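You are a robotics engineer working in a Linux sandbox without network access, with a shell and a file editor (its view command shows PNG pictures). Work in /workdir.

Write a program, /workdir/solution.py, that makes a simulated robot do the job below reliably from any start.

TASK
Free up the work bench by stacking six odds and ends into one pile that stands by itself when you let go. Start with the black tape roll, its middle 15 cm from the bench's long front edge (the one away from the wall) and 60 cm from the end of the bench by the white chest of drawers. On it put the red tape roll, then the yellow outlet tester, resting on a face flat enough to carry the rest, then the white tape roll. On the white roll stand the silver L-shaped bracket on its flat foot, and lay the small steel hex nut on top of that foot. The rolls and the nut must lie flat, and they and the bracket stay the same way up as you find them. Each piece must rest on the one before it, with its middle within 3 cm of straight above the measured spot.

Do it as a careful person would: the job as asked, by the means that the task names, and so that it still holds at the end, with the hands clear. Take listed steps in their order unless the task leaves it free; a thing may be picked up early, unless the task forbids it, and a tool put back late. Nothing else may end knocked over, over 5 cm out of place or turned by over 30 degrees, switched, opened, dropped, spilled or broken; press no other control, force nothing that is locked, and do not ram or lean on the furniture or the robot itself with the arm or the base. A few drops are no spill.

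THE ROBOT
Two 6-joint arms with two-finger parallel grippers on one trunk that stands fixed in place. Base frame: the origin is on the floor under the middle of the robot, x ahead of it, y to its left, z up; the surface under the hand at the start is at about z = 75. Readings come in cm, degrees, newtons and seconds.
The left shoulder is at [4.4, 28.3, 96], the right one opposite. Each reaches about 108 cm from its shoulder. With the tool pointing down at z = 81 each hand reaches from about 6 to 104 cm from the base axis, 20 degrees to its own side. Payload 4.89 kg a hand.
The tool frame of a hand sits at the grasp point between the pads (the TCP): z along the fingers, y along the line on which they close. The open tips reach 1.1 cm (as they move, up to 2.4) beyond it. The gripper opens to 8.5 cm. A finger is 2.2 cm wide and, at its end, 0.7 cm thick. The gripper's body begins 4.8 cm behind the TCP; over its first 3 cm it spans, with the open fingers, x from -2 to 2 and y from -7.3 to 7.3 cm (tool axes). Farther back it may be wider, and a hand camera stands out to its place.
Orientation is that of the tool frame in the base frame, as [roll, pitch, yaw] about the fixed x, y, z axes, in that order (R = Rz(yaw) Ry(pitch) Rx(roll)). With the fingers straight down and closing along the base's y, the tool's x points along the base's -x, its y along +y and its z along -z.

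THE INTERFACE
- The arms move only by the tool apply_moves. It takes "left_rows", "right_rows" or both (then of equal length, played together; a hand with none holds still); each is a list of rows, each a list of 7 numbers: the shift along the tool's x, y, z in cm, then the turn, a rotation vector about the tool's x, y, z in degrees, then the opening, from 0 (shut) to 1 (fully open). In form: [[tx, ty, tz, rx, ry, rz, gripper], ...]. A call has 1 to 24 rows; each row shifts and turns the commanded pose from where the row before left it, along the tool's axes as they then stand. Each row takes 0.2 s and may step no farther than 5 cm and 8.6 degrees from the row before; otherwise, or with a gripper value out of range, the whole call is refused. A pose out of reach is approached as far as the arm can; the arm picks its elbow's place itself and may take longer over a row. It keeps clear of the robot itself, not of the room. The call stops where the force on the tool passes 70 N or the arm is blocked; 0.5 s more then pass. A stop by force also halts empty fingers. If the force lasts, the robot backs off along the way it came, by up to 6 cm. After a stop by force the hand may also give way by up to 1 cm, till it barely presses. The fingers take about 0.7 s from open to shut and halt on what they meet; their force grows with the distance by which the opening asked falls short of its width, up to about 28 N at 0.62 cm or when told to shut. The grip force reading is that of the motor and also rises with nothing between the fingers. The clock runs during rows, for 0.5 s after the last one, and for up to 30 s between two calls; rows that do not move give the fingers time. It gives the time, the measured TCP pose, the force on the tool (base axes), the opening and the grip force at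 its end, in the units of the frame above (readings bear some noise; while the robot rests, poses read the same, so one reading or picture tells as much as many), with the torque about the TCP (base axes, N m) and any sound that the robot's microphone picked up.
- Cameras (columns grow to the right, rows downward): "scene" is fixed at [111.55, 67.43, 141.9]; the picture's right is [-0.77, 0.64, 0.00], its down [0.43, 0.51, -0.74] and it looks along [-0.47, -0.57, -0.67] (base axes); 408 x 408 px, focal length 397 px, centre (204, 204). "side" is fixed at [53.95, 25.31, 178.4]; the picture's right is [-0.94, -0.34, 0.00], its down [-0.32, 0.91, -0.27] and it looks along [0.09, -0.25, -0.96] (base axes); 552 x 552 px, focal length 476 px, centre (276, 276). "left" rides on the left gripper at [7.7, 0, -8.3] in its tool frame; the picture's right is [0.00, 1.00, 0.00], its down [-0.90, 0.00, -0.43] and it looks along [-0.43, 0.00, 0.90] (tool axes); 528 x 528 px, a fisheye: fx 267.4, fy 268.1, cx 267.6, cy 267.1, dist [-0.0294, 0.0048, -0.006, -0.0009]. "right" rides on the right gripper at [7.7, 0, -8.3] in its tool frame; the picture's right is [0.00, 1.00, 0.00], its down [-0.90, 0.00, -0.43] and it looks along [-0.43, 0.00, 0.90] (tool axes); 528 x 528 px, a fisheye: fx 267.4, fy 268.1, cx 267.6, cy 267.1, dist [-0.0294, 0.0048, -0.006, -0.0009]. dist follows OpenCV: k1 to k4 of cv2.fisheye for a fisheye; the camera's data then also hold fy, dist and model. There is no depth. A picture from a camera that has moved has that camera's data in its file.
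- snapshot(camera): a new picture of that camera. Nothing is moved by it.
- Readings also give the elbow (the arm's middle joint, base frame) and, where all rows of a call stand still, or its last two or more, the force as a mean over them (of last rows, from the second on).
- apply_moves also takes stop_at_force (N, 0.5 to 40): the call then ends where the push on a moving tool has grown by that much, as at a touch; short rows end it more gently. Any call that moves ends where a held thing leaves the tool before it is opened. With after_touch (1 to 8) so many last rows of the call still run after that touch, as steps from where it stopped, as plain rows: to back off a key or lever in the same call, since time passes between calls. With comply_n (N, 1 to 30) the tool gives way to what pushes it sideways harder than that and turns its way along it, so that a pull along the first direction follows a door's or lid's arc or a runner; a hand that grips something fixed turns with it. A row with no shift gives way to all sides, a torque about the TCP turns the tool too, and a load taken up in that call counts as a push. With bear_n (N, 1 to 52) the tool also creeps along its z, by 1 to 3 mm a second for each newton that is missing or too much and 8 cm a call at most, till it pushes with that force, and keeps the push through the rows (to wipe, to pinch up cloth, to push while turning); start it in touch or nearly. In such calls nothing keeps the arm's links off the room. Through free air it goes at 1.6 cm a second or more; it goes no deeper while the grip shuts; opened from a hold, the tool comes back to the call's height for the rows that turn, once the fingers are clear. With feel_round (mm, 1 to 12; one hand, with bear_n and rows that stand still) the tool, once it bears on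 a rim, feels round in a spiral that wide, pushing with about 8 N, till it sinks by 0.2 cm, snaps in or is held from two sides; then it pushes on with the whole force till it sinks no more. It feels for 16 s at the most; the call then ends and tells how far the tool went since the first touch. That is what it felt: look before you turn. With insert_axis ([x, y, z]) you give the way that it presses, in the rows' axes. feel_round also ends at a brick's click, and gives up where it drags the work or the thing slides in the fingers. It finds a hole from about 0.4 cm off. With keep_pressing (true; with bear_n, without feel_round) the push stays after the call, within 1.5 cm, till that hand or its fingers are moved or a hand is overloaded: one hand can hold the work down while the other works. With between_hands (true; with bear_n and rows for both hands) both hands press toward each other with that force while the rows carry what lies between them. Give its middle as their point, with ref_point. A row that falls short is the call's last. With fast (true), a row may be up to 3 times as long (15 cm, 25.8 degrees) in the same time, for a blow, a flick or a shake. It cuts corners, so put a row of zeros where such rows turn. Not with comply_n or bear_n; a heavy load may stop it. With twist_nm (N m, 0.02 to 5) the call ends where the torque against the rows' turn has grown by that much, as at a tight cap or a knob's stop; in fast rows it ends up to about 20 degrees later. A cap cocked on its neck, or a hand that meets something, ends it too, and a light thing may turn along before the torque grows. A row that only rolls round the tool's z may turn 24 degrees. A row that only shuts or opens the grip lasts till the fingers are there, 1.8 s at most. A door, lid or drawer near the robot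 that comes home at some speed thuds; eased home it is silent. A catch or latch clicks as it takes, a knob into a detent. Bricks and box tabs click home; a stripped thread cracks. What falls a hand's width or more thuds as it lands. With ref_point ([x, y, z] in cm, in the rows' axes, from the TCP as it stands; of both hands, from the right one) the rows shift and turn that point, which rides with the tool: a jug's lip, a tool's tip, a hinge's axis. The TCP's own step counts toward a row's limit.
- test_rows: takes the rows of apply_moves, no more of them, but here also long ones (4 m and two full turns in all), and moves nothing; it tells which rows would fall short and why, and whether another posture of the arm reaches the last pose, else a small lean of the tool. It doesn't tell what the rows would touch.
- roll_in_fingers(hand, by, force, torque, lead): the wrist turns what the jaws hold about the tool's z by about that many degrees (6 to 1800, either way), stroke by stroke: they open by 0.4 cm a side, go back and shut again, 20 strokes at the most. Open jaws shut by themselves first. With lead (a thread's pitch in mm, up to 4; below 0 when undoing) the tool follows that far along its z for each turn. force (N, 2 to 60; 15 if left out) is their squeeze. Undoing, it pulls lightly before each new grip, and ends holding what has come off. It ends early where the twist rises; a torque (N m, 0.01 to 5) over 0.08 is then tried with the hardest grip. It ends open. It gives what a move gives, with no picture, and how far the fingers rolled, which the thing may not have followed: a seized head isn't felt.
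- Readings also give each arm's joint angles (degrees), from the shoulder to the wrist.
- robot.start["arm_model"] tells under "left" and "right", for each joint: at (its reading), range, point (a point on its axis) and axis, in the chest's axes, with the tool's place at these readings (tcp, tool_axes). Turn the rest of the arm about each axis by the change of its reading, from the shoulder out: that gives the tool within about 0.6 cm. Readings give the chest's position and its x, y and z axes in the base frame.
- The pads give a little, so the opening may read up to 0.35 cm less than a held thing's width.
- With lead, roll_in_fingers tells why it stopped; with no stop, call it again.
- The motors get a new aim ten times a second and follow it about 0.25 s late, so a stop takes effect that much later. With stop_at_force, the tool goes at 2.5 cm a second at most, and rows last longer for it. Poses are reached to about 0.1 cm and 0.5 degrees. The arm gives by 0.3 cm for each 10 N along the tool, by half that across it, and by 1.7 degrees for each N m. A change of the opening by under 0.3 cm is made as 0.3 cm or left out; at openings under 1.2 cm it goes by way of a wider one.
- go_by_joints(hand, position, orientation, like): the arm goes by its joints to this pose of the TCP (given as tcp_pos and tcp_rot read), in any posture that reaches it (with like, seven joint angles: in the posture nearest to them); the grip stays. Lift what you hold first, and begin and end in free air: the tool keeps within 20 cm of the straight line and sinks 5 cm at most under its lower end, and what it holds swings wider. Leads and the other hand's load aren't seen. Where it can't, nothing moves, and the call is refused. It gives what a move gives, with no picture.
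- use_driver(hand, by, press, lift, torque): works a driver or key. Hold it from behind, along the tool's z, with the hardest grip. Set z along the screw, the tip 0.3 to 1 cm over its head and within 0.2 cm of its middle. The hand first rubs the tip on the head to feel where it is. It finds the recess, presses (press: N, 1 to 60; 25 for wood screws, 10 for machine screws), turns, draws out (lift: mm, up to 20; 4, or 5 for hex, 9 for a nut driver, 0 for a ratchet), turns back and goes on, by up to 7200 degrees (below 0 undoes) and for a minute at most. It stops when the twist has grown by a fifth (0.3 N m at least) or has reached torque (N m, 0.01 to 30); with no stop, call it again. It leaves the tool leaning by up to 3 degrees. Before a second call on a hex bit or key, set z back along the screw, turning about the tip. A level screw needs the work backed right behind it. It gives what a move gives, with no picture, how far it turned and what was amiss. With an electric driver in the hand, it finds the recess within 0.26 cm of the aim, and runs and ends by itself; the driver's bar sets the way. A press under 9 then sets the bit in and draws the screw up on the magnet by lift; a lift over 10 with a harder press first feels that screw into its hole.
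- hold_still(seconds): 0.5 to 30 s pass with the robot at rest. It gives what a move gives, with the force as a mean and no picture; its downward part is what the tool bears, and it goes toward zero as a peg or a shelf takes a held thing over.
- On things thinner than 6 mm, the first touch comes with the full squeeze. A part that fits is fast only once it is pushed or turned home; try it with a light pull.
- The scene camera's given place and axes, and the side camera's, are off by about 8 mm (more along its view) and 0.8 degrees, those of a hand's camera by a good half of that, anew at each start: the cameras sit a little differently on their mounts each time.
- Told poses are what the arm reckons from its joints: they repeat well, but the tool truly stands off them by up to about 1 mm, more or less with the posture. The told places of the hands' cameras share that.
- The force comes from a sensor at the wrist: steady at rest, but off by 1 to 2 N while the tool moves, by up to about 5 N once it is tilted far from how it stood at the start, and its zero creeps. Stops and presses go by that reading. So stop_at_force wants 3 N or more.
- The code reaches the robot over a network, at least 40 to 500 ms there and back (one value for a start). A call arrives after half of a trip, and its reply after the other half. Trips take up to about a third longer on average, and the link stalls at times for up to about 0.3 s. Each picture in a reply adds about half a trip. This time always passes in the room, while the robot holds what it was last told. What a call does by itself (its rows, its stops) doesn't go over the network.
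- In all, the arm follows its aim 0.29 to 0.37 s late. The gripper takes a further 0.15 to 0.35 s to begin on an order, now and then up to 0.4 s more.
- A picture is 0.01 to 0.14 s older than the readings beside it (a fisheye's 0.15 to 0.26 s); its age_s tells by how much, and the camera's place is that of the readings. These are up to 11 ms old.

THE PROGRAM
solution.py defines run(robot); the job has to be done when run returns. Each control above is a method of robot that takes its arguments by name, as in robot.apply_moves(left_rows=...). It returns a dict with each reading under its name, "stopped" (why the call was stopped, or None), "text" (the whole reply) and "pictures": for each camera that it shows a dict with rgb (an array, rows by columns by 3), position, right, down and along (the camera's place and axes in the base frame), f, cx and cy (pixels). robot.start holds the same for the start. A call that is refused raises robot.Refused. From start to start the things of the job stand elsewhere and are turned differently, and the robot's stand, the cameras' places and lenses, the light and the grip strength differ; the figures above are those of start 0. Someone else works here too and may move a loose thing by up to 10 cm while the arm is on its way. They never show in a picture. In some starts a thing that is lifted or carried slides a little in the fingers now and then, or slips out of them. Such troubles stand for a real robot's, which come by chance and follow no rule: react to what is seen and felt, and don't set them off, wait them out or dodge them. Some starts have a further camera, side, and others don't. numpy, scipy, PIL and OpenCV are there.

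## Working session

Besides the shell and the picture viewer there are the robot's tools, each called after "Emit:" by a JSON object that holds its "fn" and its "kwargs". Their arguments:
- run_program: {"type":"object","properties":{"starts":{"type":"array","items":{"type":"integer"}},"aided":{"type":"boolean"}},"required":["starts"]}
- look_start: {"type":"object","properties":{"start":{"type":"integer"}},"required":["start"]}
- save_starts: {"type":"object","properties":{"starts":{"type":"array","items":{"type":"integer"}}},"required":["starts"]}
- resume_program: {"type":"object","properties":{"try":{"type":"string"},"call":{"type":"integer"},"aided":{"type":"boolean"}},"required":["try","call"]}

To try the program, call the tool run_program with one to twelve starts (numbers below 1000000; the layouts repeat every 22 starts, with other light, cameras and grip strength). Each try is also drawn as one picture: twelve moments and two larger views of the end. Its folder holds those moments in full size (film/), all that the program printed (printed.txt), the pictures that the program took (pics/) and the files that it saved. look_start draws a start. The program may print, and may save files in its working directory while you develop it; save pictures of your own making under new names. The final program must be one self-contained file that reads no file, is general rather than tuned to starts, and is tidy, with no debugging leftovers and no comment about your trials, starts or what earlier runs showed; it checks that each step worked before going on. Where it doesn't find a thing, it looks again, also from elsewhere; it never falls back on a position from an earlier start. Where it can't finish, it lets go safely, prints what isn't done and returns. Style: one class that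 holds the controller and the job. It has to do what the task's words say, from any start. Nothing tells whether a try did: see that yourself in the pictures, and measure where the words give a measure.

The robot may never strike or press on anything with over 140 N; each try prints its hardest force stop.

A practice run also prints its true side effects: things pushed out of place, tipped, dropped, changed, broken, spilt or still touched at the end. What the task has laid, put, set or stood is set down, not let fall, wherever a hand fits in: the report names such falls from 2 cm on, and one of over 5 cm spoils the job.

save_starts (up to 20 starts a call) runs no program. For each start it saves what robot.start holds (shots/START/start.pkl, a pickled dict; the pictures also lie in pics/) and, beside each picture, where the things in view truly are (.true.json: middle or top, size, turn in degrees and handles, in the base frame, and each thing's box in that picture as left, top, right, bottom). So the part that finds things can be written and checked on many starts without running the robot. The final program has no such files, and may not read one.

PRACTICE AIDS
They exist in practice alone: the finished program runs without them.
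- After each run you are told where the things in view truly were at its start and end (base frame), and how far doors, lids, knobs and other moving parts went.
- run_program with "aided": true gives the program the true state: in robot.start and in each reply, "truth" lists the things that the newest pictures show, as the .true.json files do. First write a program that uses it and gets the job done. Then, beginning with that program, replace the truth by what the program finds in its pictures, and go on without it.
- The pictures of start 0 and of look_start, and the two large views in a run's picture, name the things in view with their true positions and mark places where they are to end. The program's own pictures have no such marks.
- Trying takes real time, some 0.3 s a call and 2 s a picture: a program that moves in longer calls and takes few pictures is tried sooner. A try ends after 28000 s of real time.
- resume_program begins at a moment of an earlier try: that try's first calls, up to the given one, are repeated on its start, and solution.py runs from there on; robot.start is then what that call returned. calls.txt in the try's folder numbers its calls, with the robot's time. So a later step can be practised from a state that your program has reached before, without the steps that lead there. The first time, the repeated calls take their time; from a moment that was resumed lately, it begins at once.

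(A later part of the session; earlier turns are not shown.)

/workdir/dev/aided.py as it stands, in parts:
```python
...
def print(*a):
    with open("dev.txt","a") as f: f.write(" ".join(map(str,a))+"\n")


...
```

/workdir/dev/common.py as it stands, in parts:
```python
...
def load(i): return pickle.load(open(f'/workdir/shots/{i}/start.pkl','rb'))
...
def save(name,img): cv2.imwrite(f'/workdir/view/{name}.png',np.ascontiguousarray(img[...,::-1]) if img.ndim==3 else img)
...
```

Emit:
{"fn": "run_program", "kwargs": {"starts": [1,2,3,4,7,8,10,11,13,15,19,21], "aided": true}}

```text
start 1: the program ran to its end; ended at 237 s after 118 calls; force stops 0; side effects: none; picture: runs/005_start1/film.png
truly, at the start (base frame, cm): insulating tape middle [52.8, -13.6, 75.9], turned -51.0 degrees; bench top top [106.1, 12.7, 75.0], turned -135.0 degrees; insulating tape middle [56.3, -2.8, 75.9], turned -12.0 degrees; outlet tester middle [67.1, -10.5, 76.3], turned -135.0 degrees; insulating tape middle [44.3, -8.9, 75.9], turned 92.0 degrees; angle bracket middle [90.9, 29.0, 78.0], turned -150.0 degrees; nut middle [74.6, 25.7, 75.4], turned 46.0 degrees; plug-in lampholder middle [70.4, -27.2, 80.3], turned -135.0 degrees; reset button middle [66.9, -29.3, 79.2], slid to -0.0 (shut 0.0, open 0.3); test button middle [68.3, -30.7, 79.2], slid to -0.0 (shut 0.0, open 0.3); power block switch middle [63.5, -34.0, 79.4], turned to -12.0 degrees (shut -12.0, open 12.0); dimmer knob middle [58.5, -39.1, 79.7], turned to 135.0 degrees (shut -135.0, open 135.0); voltage pen middle [80.3, -30.8, 75.9], turned 54.0 degrees; battery cap middle [84.7, -24.8, 75.9], turned 54.0 degrees; pliers middle [51.9, -37.6, 75.8], turned 43.0 degrees; cross screwdriver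 middle [65.1, -47.4, 76.5], turned -129.0 degrees
truly, at the end (base frame, cm): insulating tape middle [73.6, 8.6, 75.9], turned -51.0 degrees; bench top top [106.1, 12.7, 75.0], turned -135.0 degrees; insulating tape middle [73.5, 8.5, 77.8], turned -12.0 degrees; outlet tester middle [73.0, 8.6, 80.1], turned -100.0 degrees; insulating tape middle [73.5, 8.6, 82.4], turned 93.0 degrees; angle bracket middle [72.5, 8.4, 86.4], turned 170.0 degrees; nut middle [72.5, 8.3, 84.0], turned 50.0 degrees; dimmer knob middle [58.5, -39.1, 79.7], turned to 135.0 degrees (shut -135.0, open 135.0); pliers middle [51.9, -37.6, 75.8], turned 43.0 degrees; power block switch middle [63.5, -34.0, 79.4], turned to -12.0 degrees (shut -12.0, open 12.0); cross screwdriver middle [65.1, -47.4, 76.5], turned -129.0 degrees; reset button middle [66.9, -29.3, 79.2], slid to -0.0 (shut 0.0, open 0.3); test button middle [68.3, -30.7, 79.2], slid to -0.0 (shut 0.0, open 0.3); sponge middle [44.6, -68.6, 81.6]; plug-in lampholder middle [70.4, -27.2, 80.3], turned -135.0 degrees; glass cleaner trigger middle [62.9, -80.4, 102.5], turned to -0.0 degrees (shut 0.0, open 20.0)
truly, parts that move: reset button slides from 0 (shut) to 3 (open) mm: -0 at the start, -0 to -0 on the way, -0 at the end; test button slides from 0 (shut) to 3 (open) mm: -0 at the start, -0 to -0 on the way, -0 at the end; power block switch turns from -12 (shut) to 12 (open) degrees: -12 at the start, -12 to -12 on the way, -12 at the end; dimmer knob turns from -135 (shut) to 135 (open) degrees: 135 at the start, 135 to 135 on the way, 135 at the end; voltage pen button slides from 0 (shut) to 2 (open) mm: -0 at the start, -0 to -0 on the way, -0 at the end; fourth lampholder turns from -2 (shut) to 2 (open) degrees: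 0 at the start, 0 to 0 on the way, 0 at the end; glass cleaner trigger turns from 0 (shut) to 20 (open) degrees: -0 at the start, -0 to -0 on the way, -0 at the end
solution.py:65: RuntimeWarning: invalid value encountered in arcsin
  return np.degrees(np.arctan2(d[1], d[0]) - np.arcsin(self.arms[hand]['offset'] / np.hypot(*d)))

start 2: the program ran to its end; ended at 203 s after 118 calls; force stops 0; side effects: none; picture: runs/005_start2/film.png
truly, at the start (base frame, cm): insulating tape middle [68.2, -24.1, 75.9], turned -34.0 degrees; bench top top [113.1, 12.7, 75.0], turned -135.0 degrees; insulating tape middle [61.9, -3.5, 75.9], turned 79.0 degrees; outlet tester middle [74.2, -10.6, 76.3], turned -135.0 degrees; insulating tape middle [57.1, -14.0, 75.9], turned 95.0 degrees; angle bracket middle [84.7, 25.6, 78.0], turned 79.0 degrees; nut middle [76.1, 24.2, 75.4], turned 56.0 degrees; dimmer knob middle [65.5, -39.1, 79.7], turned to 135.0 degrees (shut -135.0, open 135.0); power block switch middle [70.6, -34.1, 79.4], turned to -12.0 degrees (shut -12.0, open 12.0); pliers middle [58.9, -37.6, 75.8], turned 43.0 degrees; reset button middle [74.0, -29.3, 79.2], slid to -0.0 (shut 0.0, open 0.3); plug-in lampholder middle [77.4, -27.2, 80.3], turned -135.0 degrees; test button middle [75.4, -30.7, 79.2], slid to -0.0 (shut 0.0, open 0.3); cross screwdriver middle [72.1, -47.4, 76.5], turned -129.0 degrees
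truly, at the end (base frame, cm): insulating tape middle [80.5, 8.5, 75.9], turned -19.0 degrees; insulating tape middle [80.6, 8.6, 77.8], turned 79.0 degrees; outlet tester middle [80.0, 8.6, 80.1], turned -100.0 degrees; insulating tape middle [80.5, 8.5, 82.4], turned 95.0 degrees; angle bracket middle [79.5, 8.4, 86.4], turned 170.0 degrees; nut middle [79.5, 8.4, 84.0], turned 50.0 degrees; dimmer knob middle [65.5, -39.1, 79.7], turned to 135.0 degrees (shut -135.0, open 135.0); pliers middle [58.9, -37.6, 75.8], turned 43.0 degrees; power block switch middle [70.6, -34.1, 79.4], turned to -12.0 degrees (shut -12.0, open 12.0); sponge middle [51.6, -68.6, 81.6]; cross screwdriver middle [72.1, -47.4, 76.5], turned -129.0 degrees; reset button middle [74.0, -29.3, 79.2], slid to -0.0 (shut 0.0, open 0.3); test button middle [75.4, -30.7, 79.2], slid to -0.0 (shut 0.0, open 0.3); plug-in lampholder middle [77.4, -27.2, 80.3], turned -135.0 degrees; glass cleaner trigger middle [70.0, -80.4, 102.5], turned to -0.0 degrees (shut 0.0, open 20.0)
truly, parts that move: dimmer knob turns from -135 (shut) to 135 (open) degrees: 135 at the start, 135 to 135 on the way, 135 at the end; power block switch turns from -12 (shut) to 12 (open) degrees: -12 at the start, -12 to -12 on the way, -12 at the end; reset button slides from 0 (shut) to 3 (open) mm: -0 at the start, -0 to -0 on the way, -0 at the end; test button slides from 0 (shut) to 3 (open) mm: -0 at the start, -0 to -0 on the way, -0 at the end; voltage pen button slides from 0 (shut) to 2 (open) mm: -0 at the start, -0 to -0 on the way, -0 at the end; fourth lampholder turns from -2 (shut) to 2 (open) degrees: 0 at the start, 0 to 0 on the way, 0 at the end; glass cleaner trigger turns from 0 (shut) to 20 (open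) degrees: -0 at the start, -0 to -0 on the way, -0 at the end
solution.py:65: RuntimeWarning: invalid value encountered in arcsin
  return np.degrees(np.arctan2(d[1], d[0]) - np.arcsin(self.arms[hand]['offset'] / np.hypot(*d)))

start 3: the program ran to its end; ended at 260 s after 118 calls; force stops 0; side effects: none; picture: runs/005_start3/film.png
truly, at the start (base frame, cm): insulating tape middle [65.7, -28.2, 75.9], turned 57.0 degrees; bench top top [109.6, 9.2, 75.0], turned -135.0 degrees; insulating tape middle [62.3, -2.9, 75.9], turned 15.0 degrees; outlet tester middle [70.7, -14.1, 76.3], turned -135.0 degrees; insulating tape middle [52.3, -12.6, 75.9], turned 62.0 degrees; angle bracket middle [98.9, 17.2, 78.0], turned 142.0 degrees; nut middle [95.0, 23.0, 75.4], turned -47.0 degrees; plug-in lampholder middle [73.9, -30.8, 80.3], turned -135.0 degrees; power block switch middle [67.1, -37.6, 79.4], turned to -12.0 degrees (shut -12.0, open 12.0); test button middle [71.8, -34.2, 79.2], slid to -0.0 (shut 0.0, open 0.3); reset button middle [70.4, -32.8, 79.2], slid to -0.0 (shut 0.0, open 0.3); dimmer knob middle [62.0, -42.6, 79.7], turned to 135.0 degrees (shut -135.0, open 135.0); cross screwdriver middle [68.6, -50.9, 76.5], turned -129.0 degrees; voltage pen middle [83.8, -34.3, 75.9], turned 54.0 degrees; pliers middle [55.4, -41.2, 75.8], turned 43.0 degrees; chrome cover plate middle [86.3, -48.1, 76.0], turned -135.0 degrees
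truly, at the end (base frame, cm): insulating tape middle [77.1, 5.0, 75.9], turned 86.0 degrees; bench top top [109.6, 9.2, 75.0], turned -135.0 degrees; insulating tape middle [77.1, 5.0, 77.8], turned 15.0 degrees; outlet tester middle [76.4, 5.1, 80.1], turned -100.0 degrees; insulating tape middle [77.2, 5.0, 82.4], turned 62.0 degrees; angle bracket middle [76.0, 5.1, 86.4], turned 170.0 degrees; nut middle [76.0, 5.1, 84.0], turned -69.0 degrees; dimmer knob middle [62.0, -42.6, 79.7], turned to 135.0 degrees (shut -135.0, open 135.0); pliers middle [55.4, -41.2, 75.8], turned 43.0 degrees; power block switch middle [67.1, -37.6, 79.4], turned to -12.0 degrees (shut -12.0, open 12.0); reset button middle [70.4, -32.8, 79.2], slid to -0.0 (shut 0.0, open 0.3); test button middle [71.8, -34.2, 79.2], slid to -0.0 (shut 0.0, open 0.3); cross screwdriver middle [68.6, -50.9, 76.5], turned -129.0 degrees; plug-in lampholder middle [73.9, -30.8, 80.3], turned -135.0 degrees; sponge middle [48.1, -72.1, 81.6]
truly, parts that move: power block switch turns from -12 (shut) to 12 (open) degrees: -12 at the start, -12 to -12 on the way, -12 at the end; test button slides from 0 (shut) to 3 (open) mm: -0 at the start, -0 to -0 on the way, -0 at the end; reset button slides from 0 (shut) to 3 (open) mm: -0 at the start, -0 to -0 on the way, -0 at the end; dimmer knob turns from -135 (shut) to 135 (open) degrees: 135 at the start, 135 to 135 on the way, 135 at the end; voltage pen button slides from 0 (shut) to 2 (open) mm: -0 at the start, -0 to -0 on the way, -0 at the end; fourth lampholder turns from -2 (shut) to 2 (open) degrees: 0 at the start, 0 to 0 on the way, 0 at the end; third lampholder turns from -2 (shut) to 2 (open) degrees: 0 at the start, 0 to 0 on the way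, 0 at the end
solution.py:65: RuntimeWarning: invalid value encountered in arcsin
  return np.degrees(np.arctan2(d[1], d[0]) - np.arcsin(self.arms[hand]['offset'] / np.hypot(*d)))

start 4: the program ran to its end; ended at 207 s after 118 calls; force stops 0; side effects: insulating tape tipped; picture: runs/005_start4/film.png
truly, at the start (base frame, cm): insulating tape middle [54.7, -25.7, 75.9], turned -42.0 degrees; bench top top [106.1, 5.7, 75.0], turned -135.0 degrees; insulating tape middle [55.2, -8.0, 75.9], turned 21.0 degrees; outlet tester middle [67.1, -17.6, 76.3], turned -135.0 degrees; insulating tape middle [50.3, -17.5, 75.9], turned 51.0 degrees; angle bracket middle [94.6, 10.2, 78.0], turned 174.0 degrees; nut middle [85.5, 25.8, 75.4], turned -51.0 degrees; plug-in lampholder middle [70.4, -34.3, 80.3], turned -135.0 degrees; reset button middle [66.9, -36.3, 79.2], slid to -0.0 (shut 0.0, open 0.3); power block switch middle [63.5, -41.1, 79.4], turned to -12.0 degrees (shut -12.0, open 12.0); test button middle [68.3, -37.7, 79.2], slid to -0.0 (shut 0.0, open 0.3); dimmer knob middle [58.5, -46.2, 79.7], turned to 135.0 degrees (shut -135.0, open 135.0); pliers middle [51.9, -44.7, 75.8], turned 43.0 degrees; voltage pen middle [80.3, -37.8, 75.9], turned 54.0 degrees; cross screwdriver middle [65.1, -54.4, 76.5], turned -129.0 degrees; battery cap middle [84.7, -31.9, 75.9], turned 54.0 degrees
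truly, at the end (base frame, cm): insulating tape middle [73.7, 1.4, 75.9], turned -27.0 degrees; bench top top [106.1, 5.7, 75.0], turned -135.0 degrees; insulating tape middle [73.6, 1.4, 77.8], turned 21.0 degrees; outlet tester middle [72.9, 1.5, 80.1], turned -99.0 degrees; insulating tape middle [66.8, -6.3, 75.9], turned -117.0 degrees; angle bracket middle [73.8, 1.5, 84.5], turned 168.0 degrees; nut middle [90.7, 27.0, 75.4], turned -48.0 degrees; dimmer knob middle [58.5, -46.2, 79.7], turned to 135.0 degrees (shut -135.0, open 135.0); pliers middle [51.9, -44.7, 75.8], turned 43.0 degrees; power block switch middle [63.5, -41.1, 79.4], turned to -12.0 degrees (shut -12.0, open 12.0); reset button middle [66.9, -36.3, 79.2], slid to -0.0 (shut 0.0, open 0.3); test button middle [68.3, -37.7, 79.2], slid to -0.0 (shut 0.0, open 0.3); plug-in lampholder middle [70.4, -34.3, 80.3], turned -135.0 degrees; cross screwdriver middle [65.1, -54.4, 76.5], turned -129.0 degrees; sponge middle [44.6, -75.7, 81.6]; voltage pen middle [80.3, -37.8, 75.9], turned 54.0 degrees
truly, parts that move: reset button slides from 0 (shut) to 3 (open) mm: -0 at the start, -0 to -0 on the way, -0 at the end; power block switch turns from -12 (shut) to 12 (open) degrees: -12 at the start, -12 to -12 on the way, -12 at the end; test button slides from 0 (shut) to 3 (open) mm: -0 at the start, -0 to -0 on the way, -0 at the end; dimmer knob turns from -135 (shut) to 135 (open) degrees: 135 at the start, 135 to 135 on the way, 135 at the end; voltage pen button slides from 0 (shut) to 2 (open) mm: -0 at the start, -0 to -0 on the way, -0 at the end; fourth lampholder turns from -2 (shut) to 2 (open) degrees: 0 at the start, 0 to 0 on the way, 0 at the end; third lampholder turns from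 -2 (shut) to 2 (open) degrees: 0 at the start, 0 to 0 on the way, 0 at the end
solution.py:65: RuntimeWarning: invalid value encountered in arcsin
  return np.degrees(np.arctan2(d[1], d[0]) - np.arcsin(self.arms[hand]['offset'] / np.hypot(*d)))

start 7: the program ran to its end; ended at 241 s after 118 calls; force stops 0; side effects: none; picture: runs/005_start7/film.png
truly, at the start (base frame, cm): insulating tape middle [59.8, -23.5, 75.9], turned 68.0 degrees; bench top top [109.6, 9.2, 75.0], turned -135.0 degrees; insulating tape middle [59.0, -0.8, 75.9], turned 40.0 degrees; outlet tester middle [70.7, -14.1, 76.3], turned -135.0 degrees; insulating tape middle [49.2, -10.9, 75.9], turned -70.0 degrees; angle bracket middle [81.3, 13.4, 78.0], turned -53.0 degrees; nut middle [92.8, 9.7, 75.4], turned 110.0 degrees; reset button middle [70.4, -32.8, 79.2], slid to -0.0 (shut 0.0, open 0.3); power block switch middle [67.1, -37.6, 79.4], turned to -12.0 degrees (shut -12.0, open 12.0); plug-in lampholder middle [73.9, -30.8, 80.3], turned -135.0 degrees; dimmer knob middle [62.0, -42.6, 79.7], turned to 135.0 degrees (shut -135.0, open 135.0); test button middle [71.8, -34.2, 79.2], slid to -0.0 (shut 0.0, open 0.3); pliers middle [55.4, -41.2, 75.8], turned 43.0 degrees
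truly, at the end (base frame, cm): insulating tape middle [77.1, 4.9, 75.9], turned 82.0 degrees; insulating tape middle [77.0, 4.9, 77.8], turned 40.0 degrees; outlet tester middle [76.4, 5.0, 80.1], turned -100.0 degrees; insulating tape middle [77.1, 4.9, 82.4], turned -70.0 degrees; angle bracket middle [75.9, 4.7, 86.4], turned 180.0 degrees; nut middle [75.9, 4.6, 84.0], turned 121.0 degrees; dimmer knob middle [62.0, -42.6, 79.7], turned to 135.0 degrees (shut -135.0, open 135.0); pliers middle [55.4, -41.2, 75.8], turned 43.0 degrees; power block switch middle [67.1, -37.6, 79.4], turned to -12.0 degrees (shut -12.0, open 12.0); reset button middle [70.4, -32.8, 79.2], slid to -0.0 (shut 0.0, open 0.3); test button middle [71.8, -34.2, 79.2], slid to -0.0 (shut 0.0, open 0.3); cross screwdriver middle [68.6, -50.9, 76.5], turned -129.0 degrees; plug-in lampholder middle [73.9, -30.8, 80.3], turned -135.0 degrees; sponge middle [48.1, -72.1, 81.6]
truly, parts that move: reset button slides from 0 (shut) to 3 (open) mm: -0 at the start, -0 to -0 on the way, -0 at the end; power block switch turns from -12 (shut) to 12 (open) degrees: -12 at the start, -12 to -12 on the way, -12 at the end; dimmer knob turns from -135 (shut) to 135 (open) degrees: 135 at the start, 135 to 135 on the way, 135 at the end; test button slides from 0 (shut) to 3 (open) mm: -0 at the start, -0 to -0 on the way, -0 at the end; voltage pen button slides from 0 (shut) to 2 (open) mm: -0 at the start, -0 to -0 on the way, -0 at the end; fourth lampholder turns from -2 (shut) to 2 (open) degrees: 0 at the start, 0 to 0 on the way, 0 at the end; third lampholder turns from -2 (shut) to 2 (open) degrees: 0 at the start, 0 to 0 on the way, 0 at the end
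solution.py:65: RuntimeWarning: invalid value encountered in arcsin
  return np.degrees(np.arctan2(d[1], d[0]) - np.arcsin(self.arms[hand]['offset'] / np.hypot(*d)))

start 8: the program ran to its end; ended at 205 s after 118 calls; force stops 0; side effects: none; picture: runs/005_start8/film.png
truly, at the start (base frame, cm): insulating tape middle [63.8, -17.1, 75.9], turned -123.0 degrees; bench top top [116.7, 9.2, 75.0], turned -135.0 degrees; insulating tape middle [66.3, -0.1, 75.9], turned 80.0 degrees; outlet tester middle [77.7, -14.1, 76.3], turned -135.0 degrees; insulating tape middle [57.1, -9.1, 75.9], turned 158.0 degrees; angle bracket middle [100.9, 35.0, 78.0], turned -39.0 degrees; nut middle [90.2, 23.8, 75.4], turned 156.0 degrees; reset button middle [77.5, -32.8, 79.2], slid to -0.0 (shut 0.0, open 0.3); power block switch middle [74.1, -37.6, 79.4], turned to -12.0 degrees (shut -12.0, open 12.0); pliers middle [62.5, -41.2, 75.8], turned 43.0 degrees; dimmer knob middle [69.1, -42.6, 79.7], turned to 135.0 degrees (shut -135.0, open 135.0); plug-in lampholder middle [81.0, -30.8, 80.3], turned -135.0 degrees; test button middle [78.9, -34.2, 79.2], slid to -0.0 (shut 0.0, open 0.3)
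truly, at the end (base frame, cm): insulating tape middle [84.1, 4.9, 75.9], turned -123.0 degrees; bench top top [116.7, 9.2, 75.0], turned -135.0 degrees; insulating tape middle [84.2, 5.0, 77.8], turned 80.0 degrees; outlet tester middle [83.7, 5.1, 80.1], turned -100.0 degrees; insulating tape middle [84.2, 5.1, 82.4], turned 158.0 degrees; angle bracket middle [85.3, 4.8, 86.4], turned -10.0 degrees; nut middle [85.3, 4.8, 84.0], turned 170.0 degrees; pliers middle [62.5, -41.2, 75.8], turned 43.0 degrees; dimmer knob middle [69.1, -42.6, 79.7], turned to 135.0 degrees (shut -135.0, open 135.0); power block switch middle [74.1, -37.6, 79.4], turned to -12.0 degrees (shut -12.0, open 12.0); sponge middle [55.2, -72.1, 81.6]; reset button middle [77.5, -32.8, 79.2], slid to -0.0 (shut 0.0, open 0.3); test button middle [78.9, -34.2, 79.2], slid to -0.0 (shut 0.0, open 0.3); cross screwdriver middle [75.7, -50.9, 76.5], turned -129.0 degrees; plug-in lampholder middle [81.0, -30.8, 80.3], turned -135.0 degrees
truly, parts that move: reset button slides from 0 (shut) to 3 (open) mm: -0 at the start, -0 to -0 on the way, -0 at the end; power block switch turns from -12 (shut) to 12 (open) degrees: -12 at the start, -12 to -12 on the way, -12 at the end; dimmer knob turns from -135 (shut) to 135 (open) degrees: 135 at the start, 135 to 135 on the way, 135 at the end; test button slides from 0 (shut) to 3 (open) mm: -0 at the start, -0 to -0 on the way, -0 at the end; voltage pen button slides from 0 (shut) to 2 (open) mm: -0 at the start, -0 to -0 on the way, -0 at the end; fourth lampholder turns from -2 (shut) to 2 (open) degrees: 0 at the start, 0 to 0 on the way, 0 at the end
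solution.py:65: RuntimeWarning: invalid value encountered in arcsin
  return np.degrees(np.arctan2(d[1], d[0]) - np.arcsin(self.arms[hand]['offset'] / np.hypot(*d)))

start 10: the program ran to its end; ended at 229 s after 122 calls; force stops 0; side effects: none; picture: runs/005_start10/film.png
truly, at the start (base frame, cm): insulating tape middle [58.0, -21.2, 75.9], turned 65.0 degrees; bench top top [106.1, 12.7, 75.0], turned -135.0 degrees; insulating tape middle [53.4, -2.9, 75.9], turned 122.0 degrees; outlet tester middle [67.1, -10.6, 76.3], turned -135.0 degrees; insulating tape middle [46.9, -11.0, 75.9], turned 124.0 degrees; angle bracket middle [67.9, 16.3, 78.0], turned 35.0 degrees; nut middle [81.3, 35.4, 75.4], turned 160.0 degrees; power block switch middle [63.5, -34.1, 79.4], turned to -12.0 degrees (shut -12.0, open 12.0); reset button middle [66.9, -29.3, 79.2], slid to -0.0 (shut 0.0, open 0.3); plug-in lampholder middle [70.4, -27.2, 80.3], turned -135.0 degrees; dimmer knob middle [58.5, -39.1, 79.7], turned to 135.0 degrees (shut -135.0, open 135.0); test button middle [68.3, -30.7, 79.2], slid to -0.0 (shut 0.0, open 0.3); pliers middle [51.9, -37.6, 75.8], turned 43.0 degrees; cross screwdriver middle [65.1, -47.4, 76.5], turned -129.0 degrees; voltage pen middle [80.3, -30.8, 75.9], turned 54.0 degrees
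truly, at the end (base frame, cm): insulating tape middle [73.6, 8.3, 75.9], turned 65.0 degrees; insulating tape middle [73.6, 8.4, 77.8], turned 122.0 degrees; outlet tester middle [72.9, 8.3, 80.1], turned -90.0 degrees; insulating tape middle [73.7, 8.4, 82.4], turned 124.0 degrees; angle bracket middle [74.6, 8.4, 86.4], turned 0.0 degrees; nut middle [74.7, 8.4, 84.0], turned -180.0 degrees; dimmer knob middle [58.5, -39.1, 79.7], turned to 135.0 degrees (shut -135.0, open 135.0); pliers middle [51.9, -37.6, 75.8], turned 43.0 degrees; power block switch middle [63.5, -34.1, 79.4], turned to -12.0 degrees (shut -12.0, open 12.0); cross screwdriver middle [65.1, -47.4, 76.5], turned -129.0 degrees; reset button middle [66.9, -29.3, 79.2], slid to -0.0 (shut 0.0, open 0.3); test button middle [68.3, -30.7, 79.2], slid to -0.0 (shut 0.0, open 0.3); sponge middle [44.5, -68.6, 81.6]; plug-in lampholder middle [70.4, -27.2, 80.3], turned -135.0 degrees; glass cleaner trigger middle [62.9, -80.4, 102.5], turned to -0.0 degrees (shut 0.0, open 20.0); voltage pen button middle [79.4, -31.9, 77.0], slid to -0.0 (shut 0.0, open 0.2)
truly, parts that move: power block switch turns from -12 (shut) to 12 (open) degrees: -12 at the start, -12 to -12 on the way, -12 at the end; reset button slides from 0 (shut) to 3 (open) mm: -0 at the start, -0 to -0 on the way, -0 at the end; dimmer knob turns from -135 (shut) to 135 (open) degrees: 135 at the start, 135 to 135 on the way, 135 at the end; test button slides from 0 (shut) to 3 (open) mm: -0 at the start, -0 to -0 on the way, -0 at the end; voltage pen button slides from 0 (shut) to 2 (open) mm: -0 at the start, -0 to -0 on the way, -0 at the end; fourth lampholder turns from -2 (shut) to 2 (open) degrees: 0 at the start, 0 to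 0 on the way, 0 at the end; glass cleaner trigger turns from 0 (shut) to 20 (open) degrees: -0 at the start, -0 to -0 on the way, -0 at the end
solution.py:65: RuntimeWarning: invalid value encountered in arcsin
  return np.degrees(np.arctan2(d[1], d[0]) - np.arcsin(self.arms[hand]['offset'] / np.hypot(*d)))

start 11: the program ran to its end; ended at 228 s after 122 calls; force stops 0; side effects: none; picture: runs/005_start11/film.png
truly, at the start (base frame, cm): insulating tape middle [55.8, -20.2, 75.9], turned -88.0 degrees; bench top top [109.6, 9.2, 75.0], turned -135.0 degrees; insulating tape middle [58.2, -1.3, 75.9], turned 24.0 degrees; outlet tester middle [70.7, -14.1, 76.3], turned -135.0 degrees; insulating tape middle [47.7, -11.0, 75.9], turned 102.0 degrees; angle bracket middle [99.3, 20.9, 78.0], turned 105.0 degrees; nut middle [91.9, 5.2, 75.4], turned 87.0 degrees; reset button middle [70.4, -32.8, 79.2], slid to -0.0 (shut 0.0, open 0.3); plug-in lampholder middle [73.9, -30.8, 80.3], turned -135.0 degrees; power block switch middle [67.1, -37.6, 79.4], turned to -12.0 degrees (shut -12.0, open 12.0); test button middle [71.8, -34.2, 79.2], slid to -0.0 (shut 0.0, open 0.3); dimmer knob middle [62.0, -42.6, 79.7], turned to 135.0 degrees (shut -135.0, open 135.0); pliers middle [55.4, -41.2, 75.8], turned 43.0 degrees; voltage pen middle [83.8, -34.3, 75.9], turned 54.0 degrees
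truly, at the end (base frame, cm): insulating tape middle [77.1, 4.9, 75.9], turned -89.0 degrees; bench top top [109.6, 9.2, 75.0], turned -135.0 degrees; insulating tape middle [77.0, 4.9, 77.8], turned 25.0 degrees; outlet tester middle [76.4, 5.1, 80.1], turned -100.0 degrees; insulating tape middle [77.1, 4.9, 82.4], turned 106.0 degrees; angle bracket middle [75.9, 5.2, 86.4], turned 170.0 degrees; nut middle [75.9, 5.2, 84.0], turned 111.0 degrees; dimmer knob middle [62.0, -42.6, 79.7], turned to 135.0 degrees (shut -135.0, open 135.0); pliers middle [55.4, -41.2, 75.8], turned 43.0 degrees; power block switch middle [67.1, -37.6, 79.4], turned to -12.0 degrees (shut -12.0, open 12.0); reset button middle [70.4, -32.8, 79.2], slid to -0.0 (shut 0.0, open 0.3); test button middle [71.8, -34.2, 79.2], slid to -0.0 (shut 0.0, open 0.3); cross screwdriver middle [68.6, -50.9, 76.5], turned -129.0 degrees; plug-in lampholder middle [73.9, -30.8, 80.3], turned -135.0 degrees; sponge middle [48.1, -72.1, 81.6]
truly, parts that move: reset button slides from 0 (shut) to 3 (open) mm: -0 at the start, -0 to -0 on the way, -0 at the end; power block switch turns from -12 (shut) to 12 (open) degrees: -12 at the start, -12 to -12 on the way, -12 at the end; test button slides from 0 (shut) to 3 (open) mm: -0 at the start, -0 to -0 on the way, -0 at the end; dimmer knob turns from -135 (shut) to 135 (open) degrees: 135 at the start, 135 to 135 on the way, 135 at the end; voltage pen button slides from 0 (shut) to 2 (open) mm: -0 at the start, -0 to -0 on the way, -0 at the end; fourth lampholder turns from -2 (shut) to 2 (open) degrees: 0 at the start, 0 to 0 on the way, 0 at the end; third lampholder turns from -2 (shut) to 2 (open) degrees: 0 at the start, 0 to 0 on the way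, 0 at the end
solution.py:65: RuntimeWarning: invalid value encountered in arcsin
  return np.degrees(np.arctan2(d[1], d[0]) - np.arcsin(self.arms[hand]['offset'] / np.hypot(*d)))

start 13: the program ran to its end; ended at 262 s after 133 calls; force stops 0; side effects: none; picture: runs/005_start13/film.png
truly, at the start (base frame, cm): insulating tape middle [63.6, -26.9, 75.9], turned 175.0 degrees; bench top top [109.6, 9.2, 75.0], turned -135.0 degrees; insulating tape middle [61.0, -2.5, 75.9], turned -53.0 degrees; outlet tester middle [70.7, -14.1, 76.3], turned -135.0 degrees; insulating tape middle [53.2, -10.8, 75.9], turned -164.0 degrees; angle bracket middle [103.0, 25.8, 78.0], turned 9.0 degrees; nut middle [92.6, 9.8, 75.4], turned 7.0 degrees; plug-in lampholder middle [73.9, -30.7, 80.3], turned -135.0 degrees; reset button middle [70.4, -32.8, 79.2], slid to -0.0 (shut 0.0, open 0.3); test button middle [71.8, -34.2, 79.2], slid to -0.0 (shut 0.0, open 0.3); power block switch middle [67.1, -37.6, 79.4], turned to -12.0 degrees (shut -12.0, open 12.0); dimmer knob middle [62.0, -42.6, 79.7], turned to 135.0 degrees (shut -135.0, open 135.0); pliers middle [55.4, -41.1, 75.8], turned 43.0 degrees; voltage pen middle [83.9, -34.3, 75.9], turned 54.0 degrees; battery cap middle [88.2, -28.4, 75.9], turned 54.0 degrees; cross screwdriver middle [68.6, -50.9, 76.5], turned -129.0 degrees
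truly, at the end (base frame, cm): insulating tape middle [77.2, 5.0, 75.9], turned -170.0 degrees; bench top top [109.6, 9.2, 75.0], turned -135.0 degrees; insulating tape middle [77.0, 5.1, 77.8], turned -39.0 degrees; outlet tester middle [76.5, 5.0, 80.1], turned -90.0 degrees; insulating tape middle [77.2, 5.1, 82.4], turned -158.0 degrees; angle bracket middle [78.3, 5.0, 86.4], turned 0.0 degrees; nut middle [78.4, 5.1, 84.0], turned 60.0 degrees; dimmer knob middle [62.0, -42.6, 79.7], turned to 135.0 degrees (shut -135.0, open 135.0); pliers middle [55.4, -41.1, 75.8], turned 43.0 degrees; power block switch middle [67.1, -37.6, 79.4], turned to -12.0 degrees (shut -12.0, open 12.0); reset button middle [70.4, -32.8, 79.2], slid to -0.0 (shut 0.0, open 0.3); test button middle [71.8, -34.2, 79.2], slid to -0.0 (shut 0.0, open 0.3); cross screwdriver middle [68.6, -50.9, 76.5], turned -129.0 degrees; plug-in lampholder middle [73.9, -30.7, 80.3], turned -135.0 degrees; sponge middle [48.1, -72.1, 81.6]
truly, parts that move: reset button slides from 0 (shut) to 3 (open) mm: -0 at the start, -0 to -0 on the way, -0 at the end; test button slides from 0 (shut) to 3 (open) mm: -0 at the start, -0 to -0 on the way, -0 at the end; power block switch turns from -12 (shut) to 12 (open) degrees: -12 at the start, -12 to -12 on the way, -12 at the end; dimmer knob turns from -135 (shut) to 135 (open) degrees: 135 at the start, 135 to 135 on the way, 135 at the end; voltage pen button slides from 0 (shut) to 2 (open) mm: -0 at the start, -0 to -0 on the way, -0 at the end; fourth lampholder turns from -2 (shut) to 2 (open) degrees: 0 at the start, 0 to 0 on the way, 0 at the end; third lampholder turns from -2 (shut) to 2 (open) degrees: 0 at the start, 0 to 0 on the way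, 0 at the end
solution.py:65: RuntimeWarning: invalid value encountered in arcsin
  return np.degrees(np.arctan2(d[1], d[0]) - np.arcsin(self.arms[hand]['offset'] / np.hypot(*d)))

start 15: the program ran to its end; ended at 222 s after 123 calls; force stops 0; side effects: none; picture: runs/005_start15/film.png
truly, at the start (base frame, cm): insulating tape middle [61.7, -33.8, 75.9], turned 15.0 degrees; bench top top [106.1, 5.7, 75.0], turned -135.0 degrees; insulating tape middle [54.4, -10.7, 75.9], turned -100.0 degrees; outlet tester middle [67.1, -17.6, 76.3], turned -135.0 degrees; insulating tape middle [43.9, -21.0, 75.9], turned 89.0 degrees; angle bracket middle [79.8, 17.3, 78.0], turned 27.0 degrees; nut middle [80.9, -5.5, 75.4], turned -124.0 degrees; power block switch middle [63.5, -41.1, 79.4], turned to -12.0 degrees (shut -12.0, open 12.0); reset button middle [66.9, -36.3, 79.2], slid to -0.0 (shut 0.0, open 0.3); plug-in lampholder middle [70.4, -34.3, 80.3], turned -135.0 degrees; dimmer knob middle [58.5, -46.2, 79.7], turned to 135.0 degrees (shut -135.0, open 135.0); test button middle [68.3, -37.7, 79.2], slid to -0.0 (shut 0.0, open 0.3); pliers middle [51.9, -44.7, 75.8], turned 43.0 degrees; cross screwdriver middle [65.1, -54.4, 76.5], turned -129.0 degrees; voltage pen middle [80.3, -37.8, 75.9], turned 54.0 degrees; battery cap middle [84.7, -31.9, 75.9], turned 54.0 degrees
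truly, at the end (base frame, cm): insulating tape middle [73.5, 1.5, 75.9], turned 45.0 degrees; bench top top [106.1, 5.7, 75.0], turned -135.0 degrees; insulating tape middle [73.5, 1.5, 77.8], turned -100.0 degrees; outlet tester middle [72.9, 1.6, 80.1], turned -100.0 degrees; insulating tape middle [73.6, 1.5, 82.4], turned 89.0 degrees; angle bracket middle [74.6, 1.3, 86.4], turned -10.0 degrees; nut middle [74.6, 1.2, 84.0], turned -130.0 degrees; dimmer knob middle [58.5, -46.2, 79.7], turned to 135.0 degrees (shut -135.0, open 135.0); pliers middle [51.9, -44.7, 75.8], turned 43.0 degrees; power block switch middle [63.5, -41.1, 79.4], turned to -12.0 degrees (shut -12.0, open 12.0); reset button middle [66.9, -36.3, 79.2], slid to -0.0 (shut 0.0, open 0.3); test button middle [68.3, -37.7, 79.2], slid to -0.0 (shut 0.0, open 0.3); plug-in lampholder middle [70.4, -34.3, 80.3], turned -135.0 degrees; cross screwdriver middle [65.1, -54.4, 76.5], turned -129.0 degrees; sponge middle [44.6, -75.7, 81.6]; voltage pen button middle [79.5, -39.0, 77.0], slid to -0.0 (shut 0.0, open 0.2)
truly, parts that move: power block switch turns from -12 (shut) to 12 (open) degrees: -12 at the start, -12 to -12 on the way, -12 at the end; reset button slides from 0 (shut) to 3 (open) mm: -0 at the start, -0 to -0 on the way, -0 at the end; dimmer knob turns from -135 (shut) to 135 (open) degrees: 135 at the start, 135 to 135 on the way, 135 at the end; test button slides from 0 (shut) to 3 (open) mm: -0 at the start, -0 to -0 on the way, -0 at the end; voltage pen button slides from 0 (shut) to 2 (open) mm: -0 at the start, -0 to -0 on the way, -0 at the end; fourth lampholder turns from -2 (shut) to 2 (open) degrees: 0 at the start, 0 to 0 on the way, 0 at the end
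solution.py:65: RuntimeWarning: invalid value encountered in arcsin
  return np.degrees(np.arctan2(d[1], d[0]) - np.arcsin(self.arms[hand]['offset'] / np.hypot(*d)))

start 19: the program ran to its end; ended at 251 s after 119 calls; force stops 0; side effects: insulating tape tipped; picture: runs/005_start19/film.png
truly, at the start (base frame, cm): insulating tape middle [57.0, -20.2, 75.9], turned -35.0 degrees; bench top top [106.1, 12.7, 75.0], turned -135.0 degrees; insulating tape middle [54.2, -4.4, 75.9], turned 136.0 degrees; outlet tester middle [67.1, -10.6, 76.3], turned -135.0 degrees; insulating tape middle [46.0, -9.2, 75.9], turned -135.0 degrees; angle bracket middle [104.1, 32.5, 78.0], turned -122.0 degrees; nut middle [85.3, 33.2, 75.4], turned 35.0 degrees; plug-in lampholder middle [70.4, -27.2, 80.3], turned -135.0 degrees; reset button middle [66.9, -29.3, 79.2], slid to -0.0 (shut 0.0, open 0.3); power block switch middle [63.5, -34.1, 79.4], turned to -12.0 degrees (shut -12.0, open 12.0); test button middle [68.3, -30.7, 79.2], slid to -0.0 (shut 0.0, open 0.3); dimmer knob middle [58.5, -39.1, 79.7], turned to 135.0 degrees (shut -135.0, open 135.0); pliers middle [51.9, -37.6, 75.8], turned 43.0 degrees; voltage pen middle [80.3, -30.8, 75.9], turned 54.0 degrees; cross screwdriver middle [65.1, -47.4, 76.5], turned -129.0 degrees; battery cap middle [84.7, -24.8, 75.9], turned 54.0 degrees
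truly, at the end (base frame, cm): insulating tape middle [73.7, 8.5, 75.9], turned -20.0 degrees; bench top top [106.1, 12.7, 75.0], turned -135.0 degrees; insulating tape middle [74.9, 13.1, 77.1], turned 145.0 degrees; outlet tester middle [73.9, 8.3, 78.2], turned -99.0 degrees; insulating tape middle [67.4, -0.3, 75.9], turned 73.0 degrees; angle bracket middle [72.8, 8.6, 82.6], turned 171.0 degrees; nut middle [72.8, 8.7, 80.3], turned 51.0 degrees; dimmer knob middle [58.5, -39.1, 79.7], turned to 135.0 degrees (shut -135.0, open 135.0); pliers middle [51.9, -37.6, 75.8], turned 43.0 degrees; power block switch middle [63.5, -34.1, 79.4], turned to -12.0 degrees (shut -12.0, open 12.0); cross screwdriver middle [65.1, -47.4, 76.5], turned -129.0 degrees; reset button middle [66.9, -29.3, 79.2], slid to -0.0 (shut 0.0, open 0.3); test button middle [68.3, -30.7, 79.2], slid to -0.0 (shut 0.0, open 0.3); sponge middle [44.5, -68.6, 81.6]; plug-in lampholder middle [70.4, -27.2, 80.3], turned -135.0 degrees; glass cleaner trigger middle [62.9, -80.4, 102.5], turned to -0.0 degrees (shut 0.0, open 20.0)
truly, parts that move: reset button slides from 0 (shut) to 3 (open) mm: -0 at the start, -0 to -0 on the way, -0 at the end; power block switch turns from -12 (shut) to 12 (open) degrees: -12 at the start, -12 to -12 on the way, -12 at the end; test button slides from 0 (shut) to 3 (open) mm: -0 at the start, -0 to -0 on the way, -0 at the end; dimmer knob turns from -135 (shut) to 135 (open) degrees: 135 at the start, 135 to 135 on the way, 135 at the end; voltage pen button slides from 0 (shut) to 2 (open) mm: -0 at the start, -0 to -0 on the way, -0 at the end; fourth lampholder turns from -2 (shut) to 2 (open) degrees: 0 at the start, 0 to 0 on the way, 0 at the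 end; third lampholder turns from -2 (shut) to 2 (open) degrees: 0 at the start, 0 to 0 on the way, 0 at the end; glass cleaner trigger turns from 0 (shut) to 20 (open) degrees: -0 at the start, -0 to -0 on the way, -0 at the end
solution.py:65: RuntimeWarning: invalid value encountered in arcsin
  return np.degrees(np.arctan2(d[1], d[0]) - np.arcsin(self.arms[hand]['offset'] / np.hypot(*d)))

start 21: the program ran to its end; ended at 204 s after 122 calls; force stops 0; side effects: none; picture: runs/005_start21/film.png
truly, at the start (base frame, cm): insulating tape middle [55.6, -23.5, 75.9], turned -96.0 degrees; bench top top [106.1, 5.7, 75.0], turned -135.0 degrees; insulating tape middle [56.9, -5.4, 75.9], turned -152.0 degrees; outlet tester middle [67.1, -17.6, 76.3], turned -135.0 degrees; insulating tape middle [45.0, -13.2, 75.9], turned 66.0 degrees; angle bracket middle [89.0, 2.1, 78.0], turned -138.0 degrees; nut middle [78.4, -6.7, 75.4], turned 93.0 degrees; power block switch middle [63.5, -41.1, 79.4], turned to -12.0 degrees (shut -12.0, open 12.0); reset button middle [66.9, -36.3, 79.2], slid to -0.0 (shut 0.0, open 0.3); dimmer knob middle [58.5, -46.2, 79.7], turned to 135.0 degrees (shut -135.0, open 135.0); plug-in lampholder middle [70.4, -34.3, 80.3], turned -135.0 degrees; test button middle [68.3, -37.8, 79.2], slid to -0.0 (shut 0.0, open 0.3); pliers middle [51.9, -44.7, 75.8], turned 43.0 degrees; cross screwdriver middle [65.1, -54.4, 76.5], turned -129.0 degrees; voltage pen middle [80.3, -37.8, 75.9], turned 54.0 degrees; battery cap middle [84.7, -31.9, 75.9], turned 54.0 degrees
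truly, at the end (base frame, cm): insulating tape middle [73.6, 1.5, 75.9], turned -96.0 degrees; insulating tape middle [73.7, 1.5, 77.8], turned -148.0 degrees; outlet tester middle [73.0, 1.5, 80.1], turned -100.0 degrees; insulating tape middle [73.5, 1.5, 82.4], turned 66.0 degrees; angle bracket middle [72.5, 1.5, 86.4], turned 170.0 degrees; nut middle [72.6, 1.5, 84.0], turned 110.0 degrees; dimmer knob middle [58.5, -46.2, 79.7], turned to 135.0 degrees (shut -135.0, open 135.0); pliers middle [51.9, -44.7, 75.8], turned 43.0 degrees; power block switch middle [63.5, -41.1, 79.4], turned to -12.0 degrees (shut -12.0, open 12.0); reset button middle [66.9, -36.3, 79.2], slid to -0.0 (shut 0.0, open 0.3); test button middle [68.3, -37.8, 79.2], slid to -0.0 (shut 0.0, open 0.3); plug-in lampholder middle [70.4, -34.3, 80.3], turned -135.0 degrees; cross screwdriver middle [65.1, -54.4, 76.5], turned -129.0 degrees; sponge middle [44.5, -75.7, 81.6]; voltage pen button middle [79.4, -39.0, 77.0], slid to -0.0 (shut 0.0, open 0.2); voltage pen middle [80.3, -37.8, 75.9], turned 54.0 degrees
truly, parts that move: power block switch turns from -12 (shut) to 12 (open) degrees: -12 at the start, -12 to -12 on the way, -12 at the end; reset button slides from 0 (shut) to 3 (open) mm: -0 at the start, -0 to -0 on the way, -0 at the end; dimmer knob turns from -135 (shut) to 135 (open) degrees: 135 at the start, 135 to 135 on the way, 135 at the end; test button slides from 0 (shut) to 3 (open) mm: -0 at the start, -0 to -0 on the way, -0 at the end; voltage pen button slides from 0 (shut) to 2 (open) mm: -0 at the start, -0 to -0 on the way, -0 at the end; fourth lampholder turns from -2 (shut) to 2 (open) degrees: 0 at the start, 0 to 0 on the way, 0 at the end; third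 lampholder turns from -2 (shut) to 2 (open) degrees: 0 at the start, 0 to 0 on the way, 0 at the end
solution.py:65: RuntimeWarning: invalid value encountered in arcsin
  return np.degrees(np.arctan2(d[1], d[0]) - np.arcsin(self.arms[hand]['offset'] / np.hypot(*d)))
```

```bash
cd /workdir; for i in 1 2 3 4 7 8 10 11 13 15 19 21; do echo "== $i"; python3 - <<E
import re
name=None
for l in open('runs/005_start$i/dev.txt'):
    if ' plan ' in l: name=l.split(' plan')[0]
    if 'MOVED' in l or 'LOST' in l: print(name,l.strip()[:200])
    if 'stopped' in l and 'changed by as' not in l: print(name,l.strip())
    if 'carried' in l:
        v=[float(x) for x in re.search(r'slid \[(.*?)\]',l).group(1).split()]
        if max(map(abs,v))>0.17: print(name,l.strip())
    if 'grasp' in l or 'down' in l or 'result' in l:
        v=[float(x) for x in re.search(r'\[(.*?)\]',l).group(1).split()]
        if max(map(abs,v[:3]))>0.22: print(name,l.strip())
E
done
```

```text
== 1
bracket result [ 0.01 -0.25  0.  ] 0 [83.4, 89.4]
== 2
bracket result [ 0.01 -0.25  0.  ] 0 [83.4, 89.4]
== 3
== 4
bracket carried True [ 0.03  0.03 -0.03 -0.1   0.1 ] slid [-0.58  0.14  1.89] 0 4.02 [0.1, -0.2, 0.5]
bracket down [ 0.04  0.03 -0.32 -0.03  0.1 ] [-0.1, -0.1, 2.5]
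bracket result [ 1.31  0.05 -1.9 ] 0 [81.5, 87.5]
nut carried True [ 0.06 -0.01 -0.11  0.2   0.2 ] slid [-5.44 27.96  8.22] 0 0.0 [0.2, -0.1, 1.4]
nut result [16.9 25.3 -6.7] 0 [75.0, 75.8]
== 7
tester carried True [ 0.06  0.   -0.03 -0.2   0.1 ] slid [ 0.01 -0.02  0.61] 90 3.2 [0.0, 0.4, 0.1]
tester down [ 0.05 -0.01  0.6  -0.2   0.1 ] [0.6, 0.3, 0.7]
bracket carried True [-0.04  0.   -0.06  0.3  -0.2 ] slid [-0.19  0.    0.02] 0 0.23 [0.2, 0.0, -0.8]
bracket result [-0.07 -0.26  0.  ] 0 [83.4, 89.4]
== 8
== 10
black roll carried True [-0.   -0.07 -0.11 -0.1  -0.1 ] slid [-0.05 -0.02  0.78] 0 6.0 [0.3, -0.3, -0.6]
black roll down [ 0.05 -0.07  0.62 -0.1  -0.  ] [0.8, 0.0, 0.9]
tester MOVED before near [ 67.55961941 -11.05961941  74.97      ] [ 64.83887442 -18.26347539  74.97      ]
bracket carried True [-0.    0.01 -0.03 -0.1   0.1 ] slid [-0.02  0.03  0.62] 0 0.25 [-0.2, -0.1, -1.2]
bracket down [-0.02 -0.01  0.57 -0.2   0.1 ] [-0.2, -0.1, 0.0]
== 11
white roll MOVED before near [ 47.7  -11.    74.98] [51.6  -6.7  74.98]
== 13
red roll MOVED before near [61.   -2.5  74.98] [ 63.4  -10.8   74.98]
tester stopped: 133.8 stopped in row 9 (right hand): the held thing left the tool; the commanded pose is now the measured one [75.33, -0.95, 82.7] [-0.1, 0.3, -0.2] 0.0
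tester carried False [ -1.74  -5.91  -0.33 -10.9   -0.1 ] slid [-0.55 -2.94  5.04] 90 0.0 [-0.1, 0.3, -0.2]
tester LOST {'name': 'outlet tester', 'centre': [74.2, -3.6, 76.3], 'size': [3.2, 2.7, 7.2], 'yaw': -116.0, 'tilt': 90, 'foot_top_z': [75.0, 77.7]}
tester carried True [-0.08 -0.03 -0.01  0.    0.3 ] slid [0.02 0.01 0.35] 90 3.2 [0.4, -0.4, -0.2]
tester down [-0.03 -0.06  0.31  0.5   0.3 ] [-0.1, -0.3, 1.4]
bracket carried True [0.05 0.03 0.03 0.03 0.  ] slid [ 0.13 -0.02  0.2 ] 3 4.0 [0.3, -0.3, -0.9]
== 15
white roll MOVED before near [ 43.9  -21.    74.98] [ 38.4  -26.5   74.98]
== 19
red roll carried True [-0.04  0.05 -0.06  0.2   0.1 ] slid [ 0.04 -0.04  0.45] 0 6.01 [-0.8, -0.2, 0.2]
red roll down [ 0.03  0.02  0.39 -0.3  -0.2 ] [-0.6, -0.5, 0.9]
tester carried True [-0.    0.06 -0.08 -0.1  -0.1 ] slid [-0.9  -0.    1.69] 98 3.2 [-0.4, -1.1, -0.1]
tester down [ 0.03  0.03  0.31 -0.2  -0.1 ] [-0.7, 0.4, 0.9]
tester result [ 1.07 -0.17 -1.93] 90 [76.9, 79.6]
white roll down [-0.03 -0.02 -0.39 -0.   -0.  ] [-0.1, -0.5, -0.1]
white roll result [-0.27  0.04 -1.92] 0 [79.6, 81.5]
bracket carried True [ 0.09  0.   -0.03  0.15  0.1 ] slid [0.69 0.01 1.38] 1 0.25 [-0.5, -0.4, -0.8]
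bracket down [-0.03 -0.03 -0.43  0.2  -0.2 ] [-0.2, 0.2, -0.5]
bracket result [ 0.31 -0.05 -3.8 ] 0 [79.6, 85.6]
nut carried True [ 0.1   0.06  0.    0.1  -0.4 ] slid [ 0.03 -0.11 -0.2 ] 0 1.58 [0.2, -0.2, 0.3]
== 21
red roll MOVED before near [56.9  -5.4  74.98] [ 59.1  -13.6   74.98]
bracket carried True [-0.03 -0.03 -0.05  0.2   0.  ] slid [0.16 0.07 0.64] 1 0.25 [0.0, 0.2, -0.2]
bracket down [ 0.01 -0.01  0.66  0.2   0.  ] [0.3, -0.1, 0.6]
```

```bash
cd /workdir/dev; cat >> common.py <<'E'
def cam_from(png):
    c=json.load(open(png[:-4]+'.json'))
    c={k:(np.array(v) if isinstance(v,list) else v) for k,v in c.items()}
    c['rgb']=cv2.imread(png)[...,::-1].copy(); return c
def runlog(d):
    L=pickle.load(open(f'/workdir/runs/{d}/log.pkl','rb'))
    P=[p for p in sorted(glob.glob(f'/workdir/runs/{d}/pics/*.png')) if '/000_' not in p]
    assert len(P)==len(L),(len(P),len(L))
    for l,p in zip(L,P): l['png']=p
    return L
RUNS=['004_start0','004_start18']+[f'005_start{i}' for i in (1,2,3,4,7,8,10,11,13,15,19,21)]
def sheet(name,ims,cols,scale=1.0):
    ims=list(ims); ims+=[ims[0]*0]*(-len(ims)%cols)
    m=np.vstack([np.hstack(ims[i:i+cols]) for i in range(0,len(ims),cols)])
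    save(name,cv2.resize(m,None,fx=scale,fy=scale,interpolation=cv2.INTER_AREA if scale<1 else cv2.INTER_CUBIC))
E
python3 -c "
from common import *
ims=[]
for d in ['005_start7','005_start19']:
    L=runlog(d)
    for t in ['carried','placed']:
        ims+=[cam_from(l['png'])['rgb'][170:440,133:403] for l in L if l['tag'].startswith(t)][:6]
L=runlog('005_start13')
ims+=[cam_from(l['png'])['rgb'][170:440,133:403] for l in L if l['tag'] in ('near bracket','grasp bracket','carried bracket','near nut','check bracket','check nut')][:6]
sheet('h',ims,6)
"
```

```text
(no output)
```

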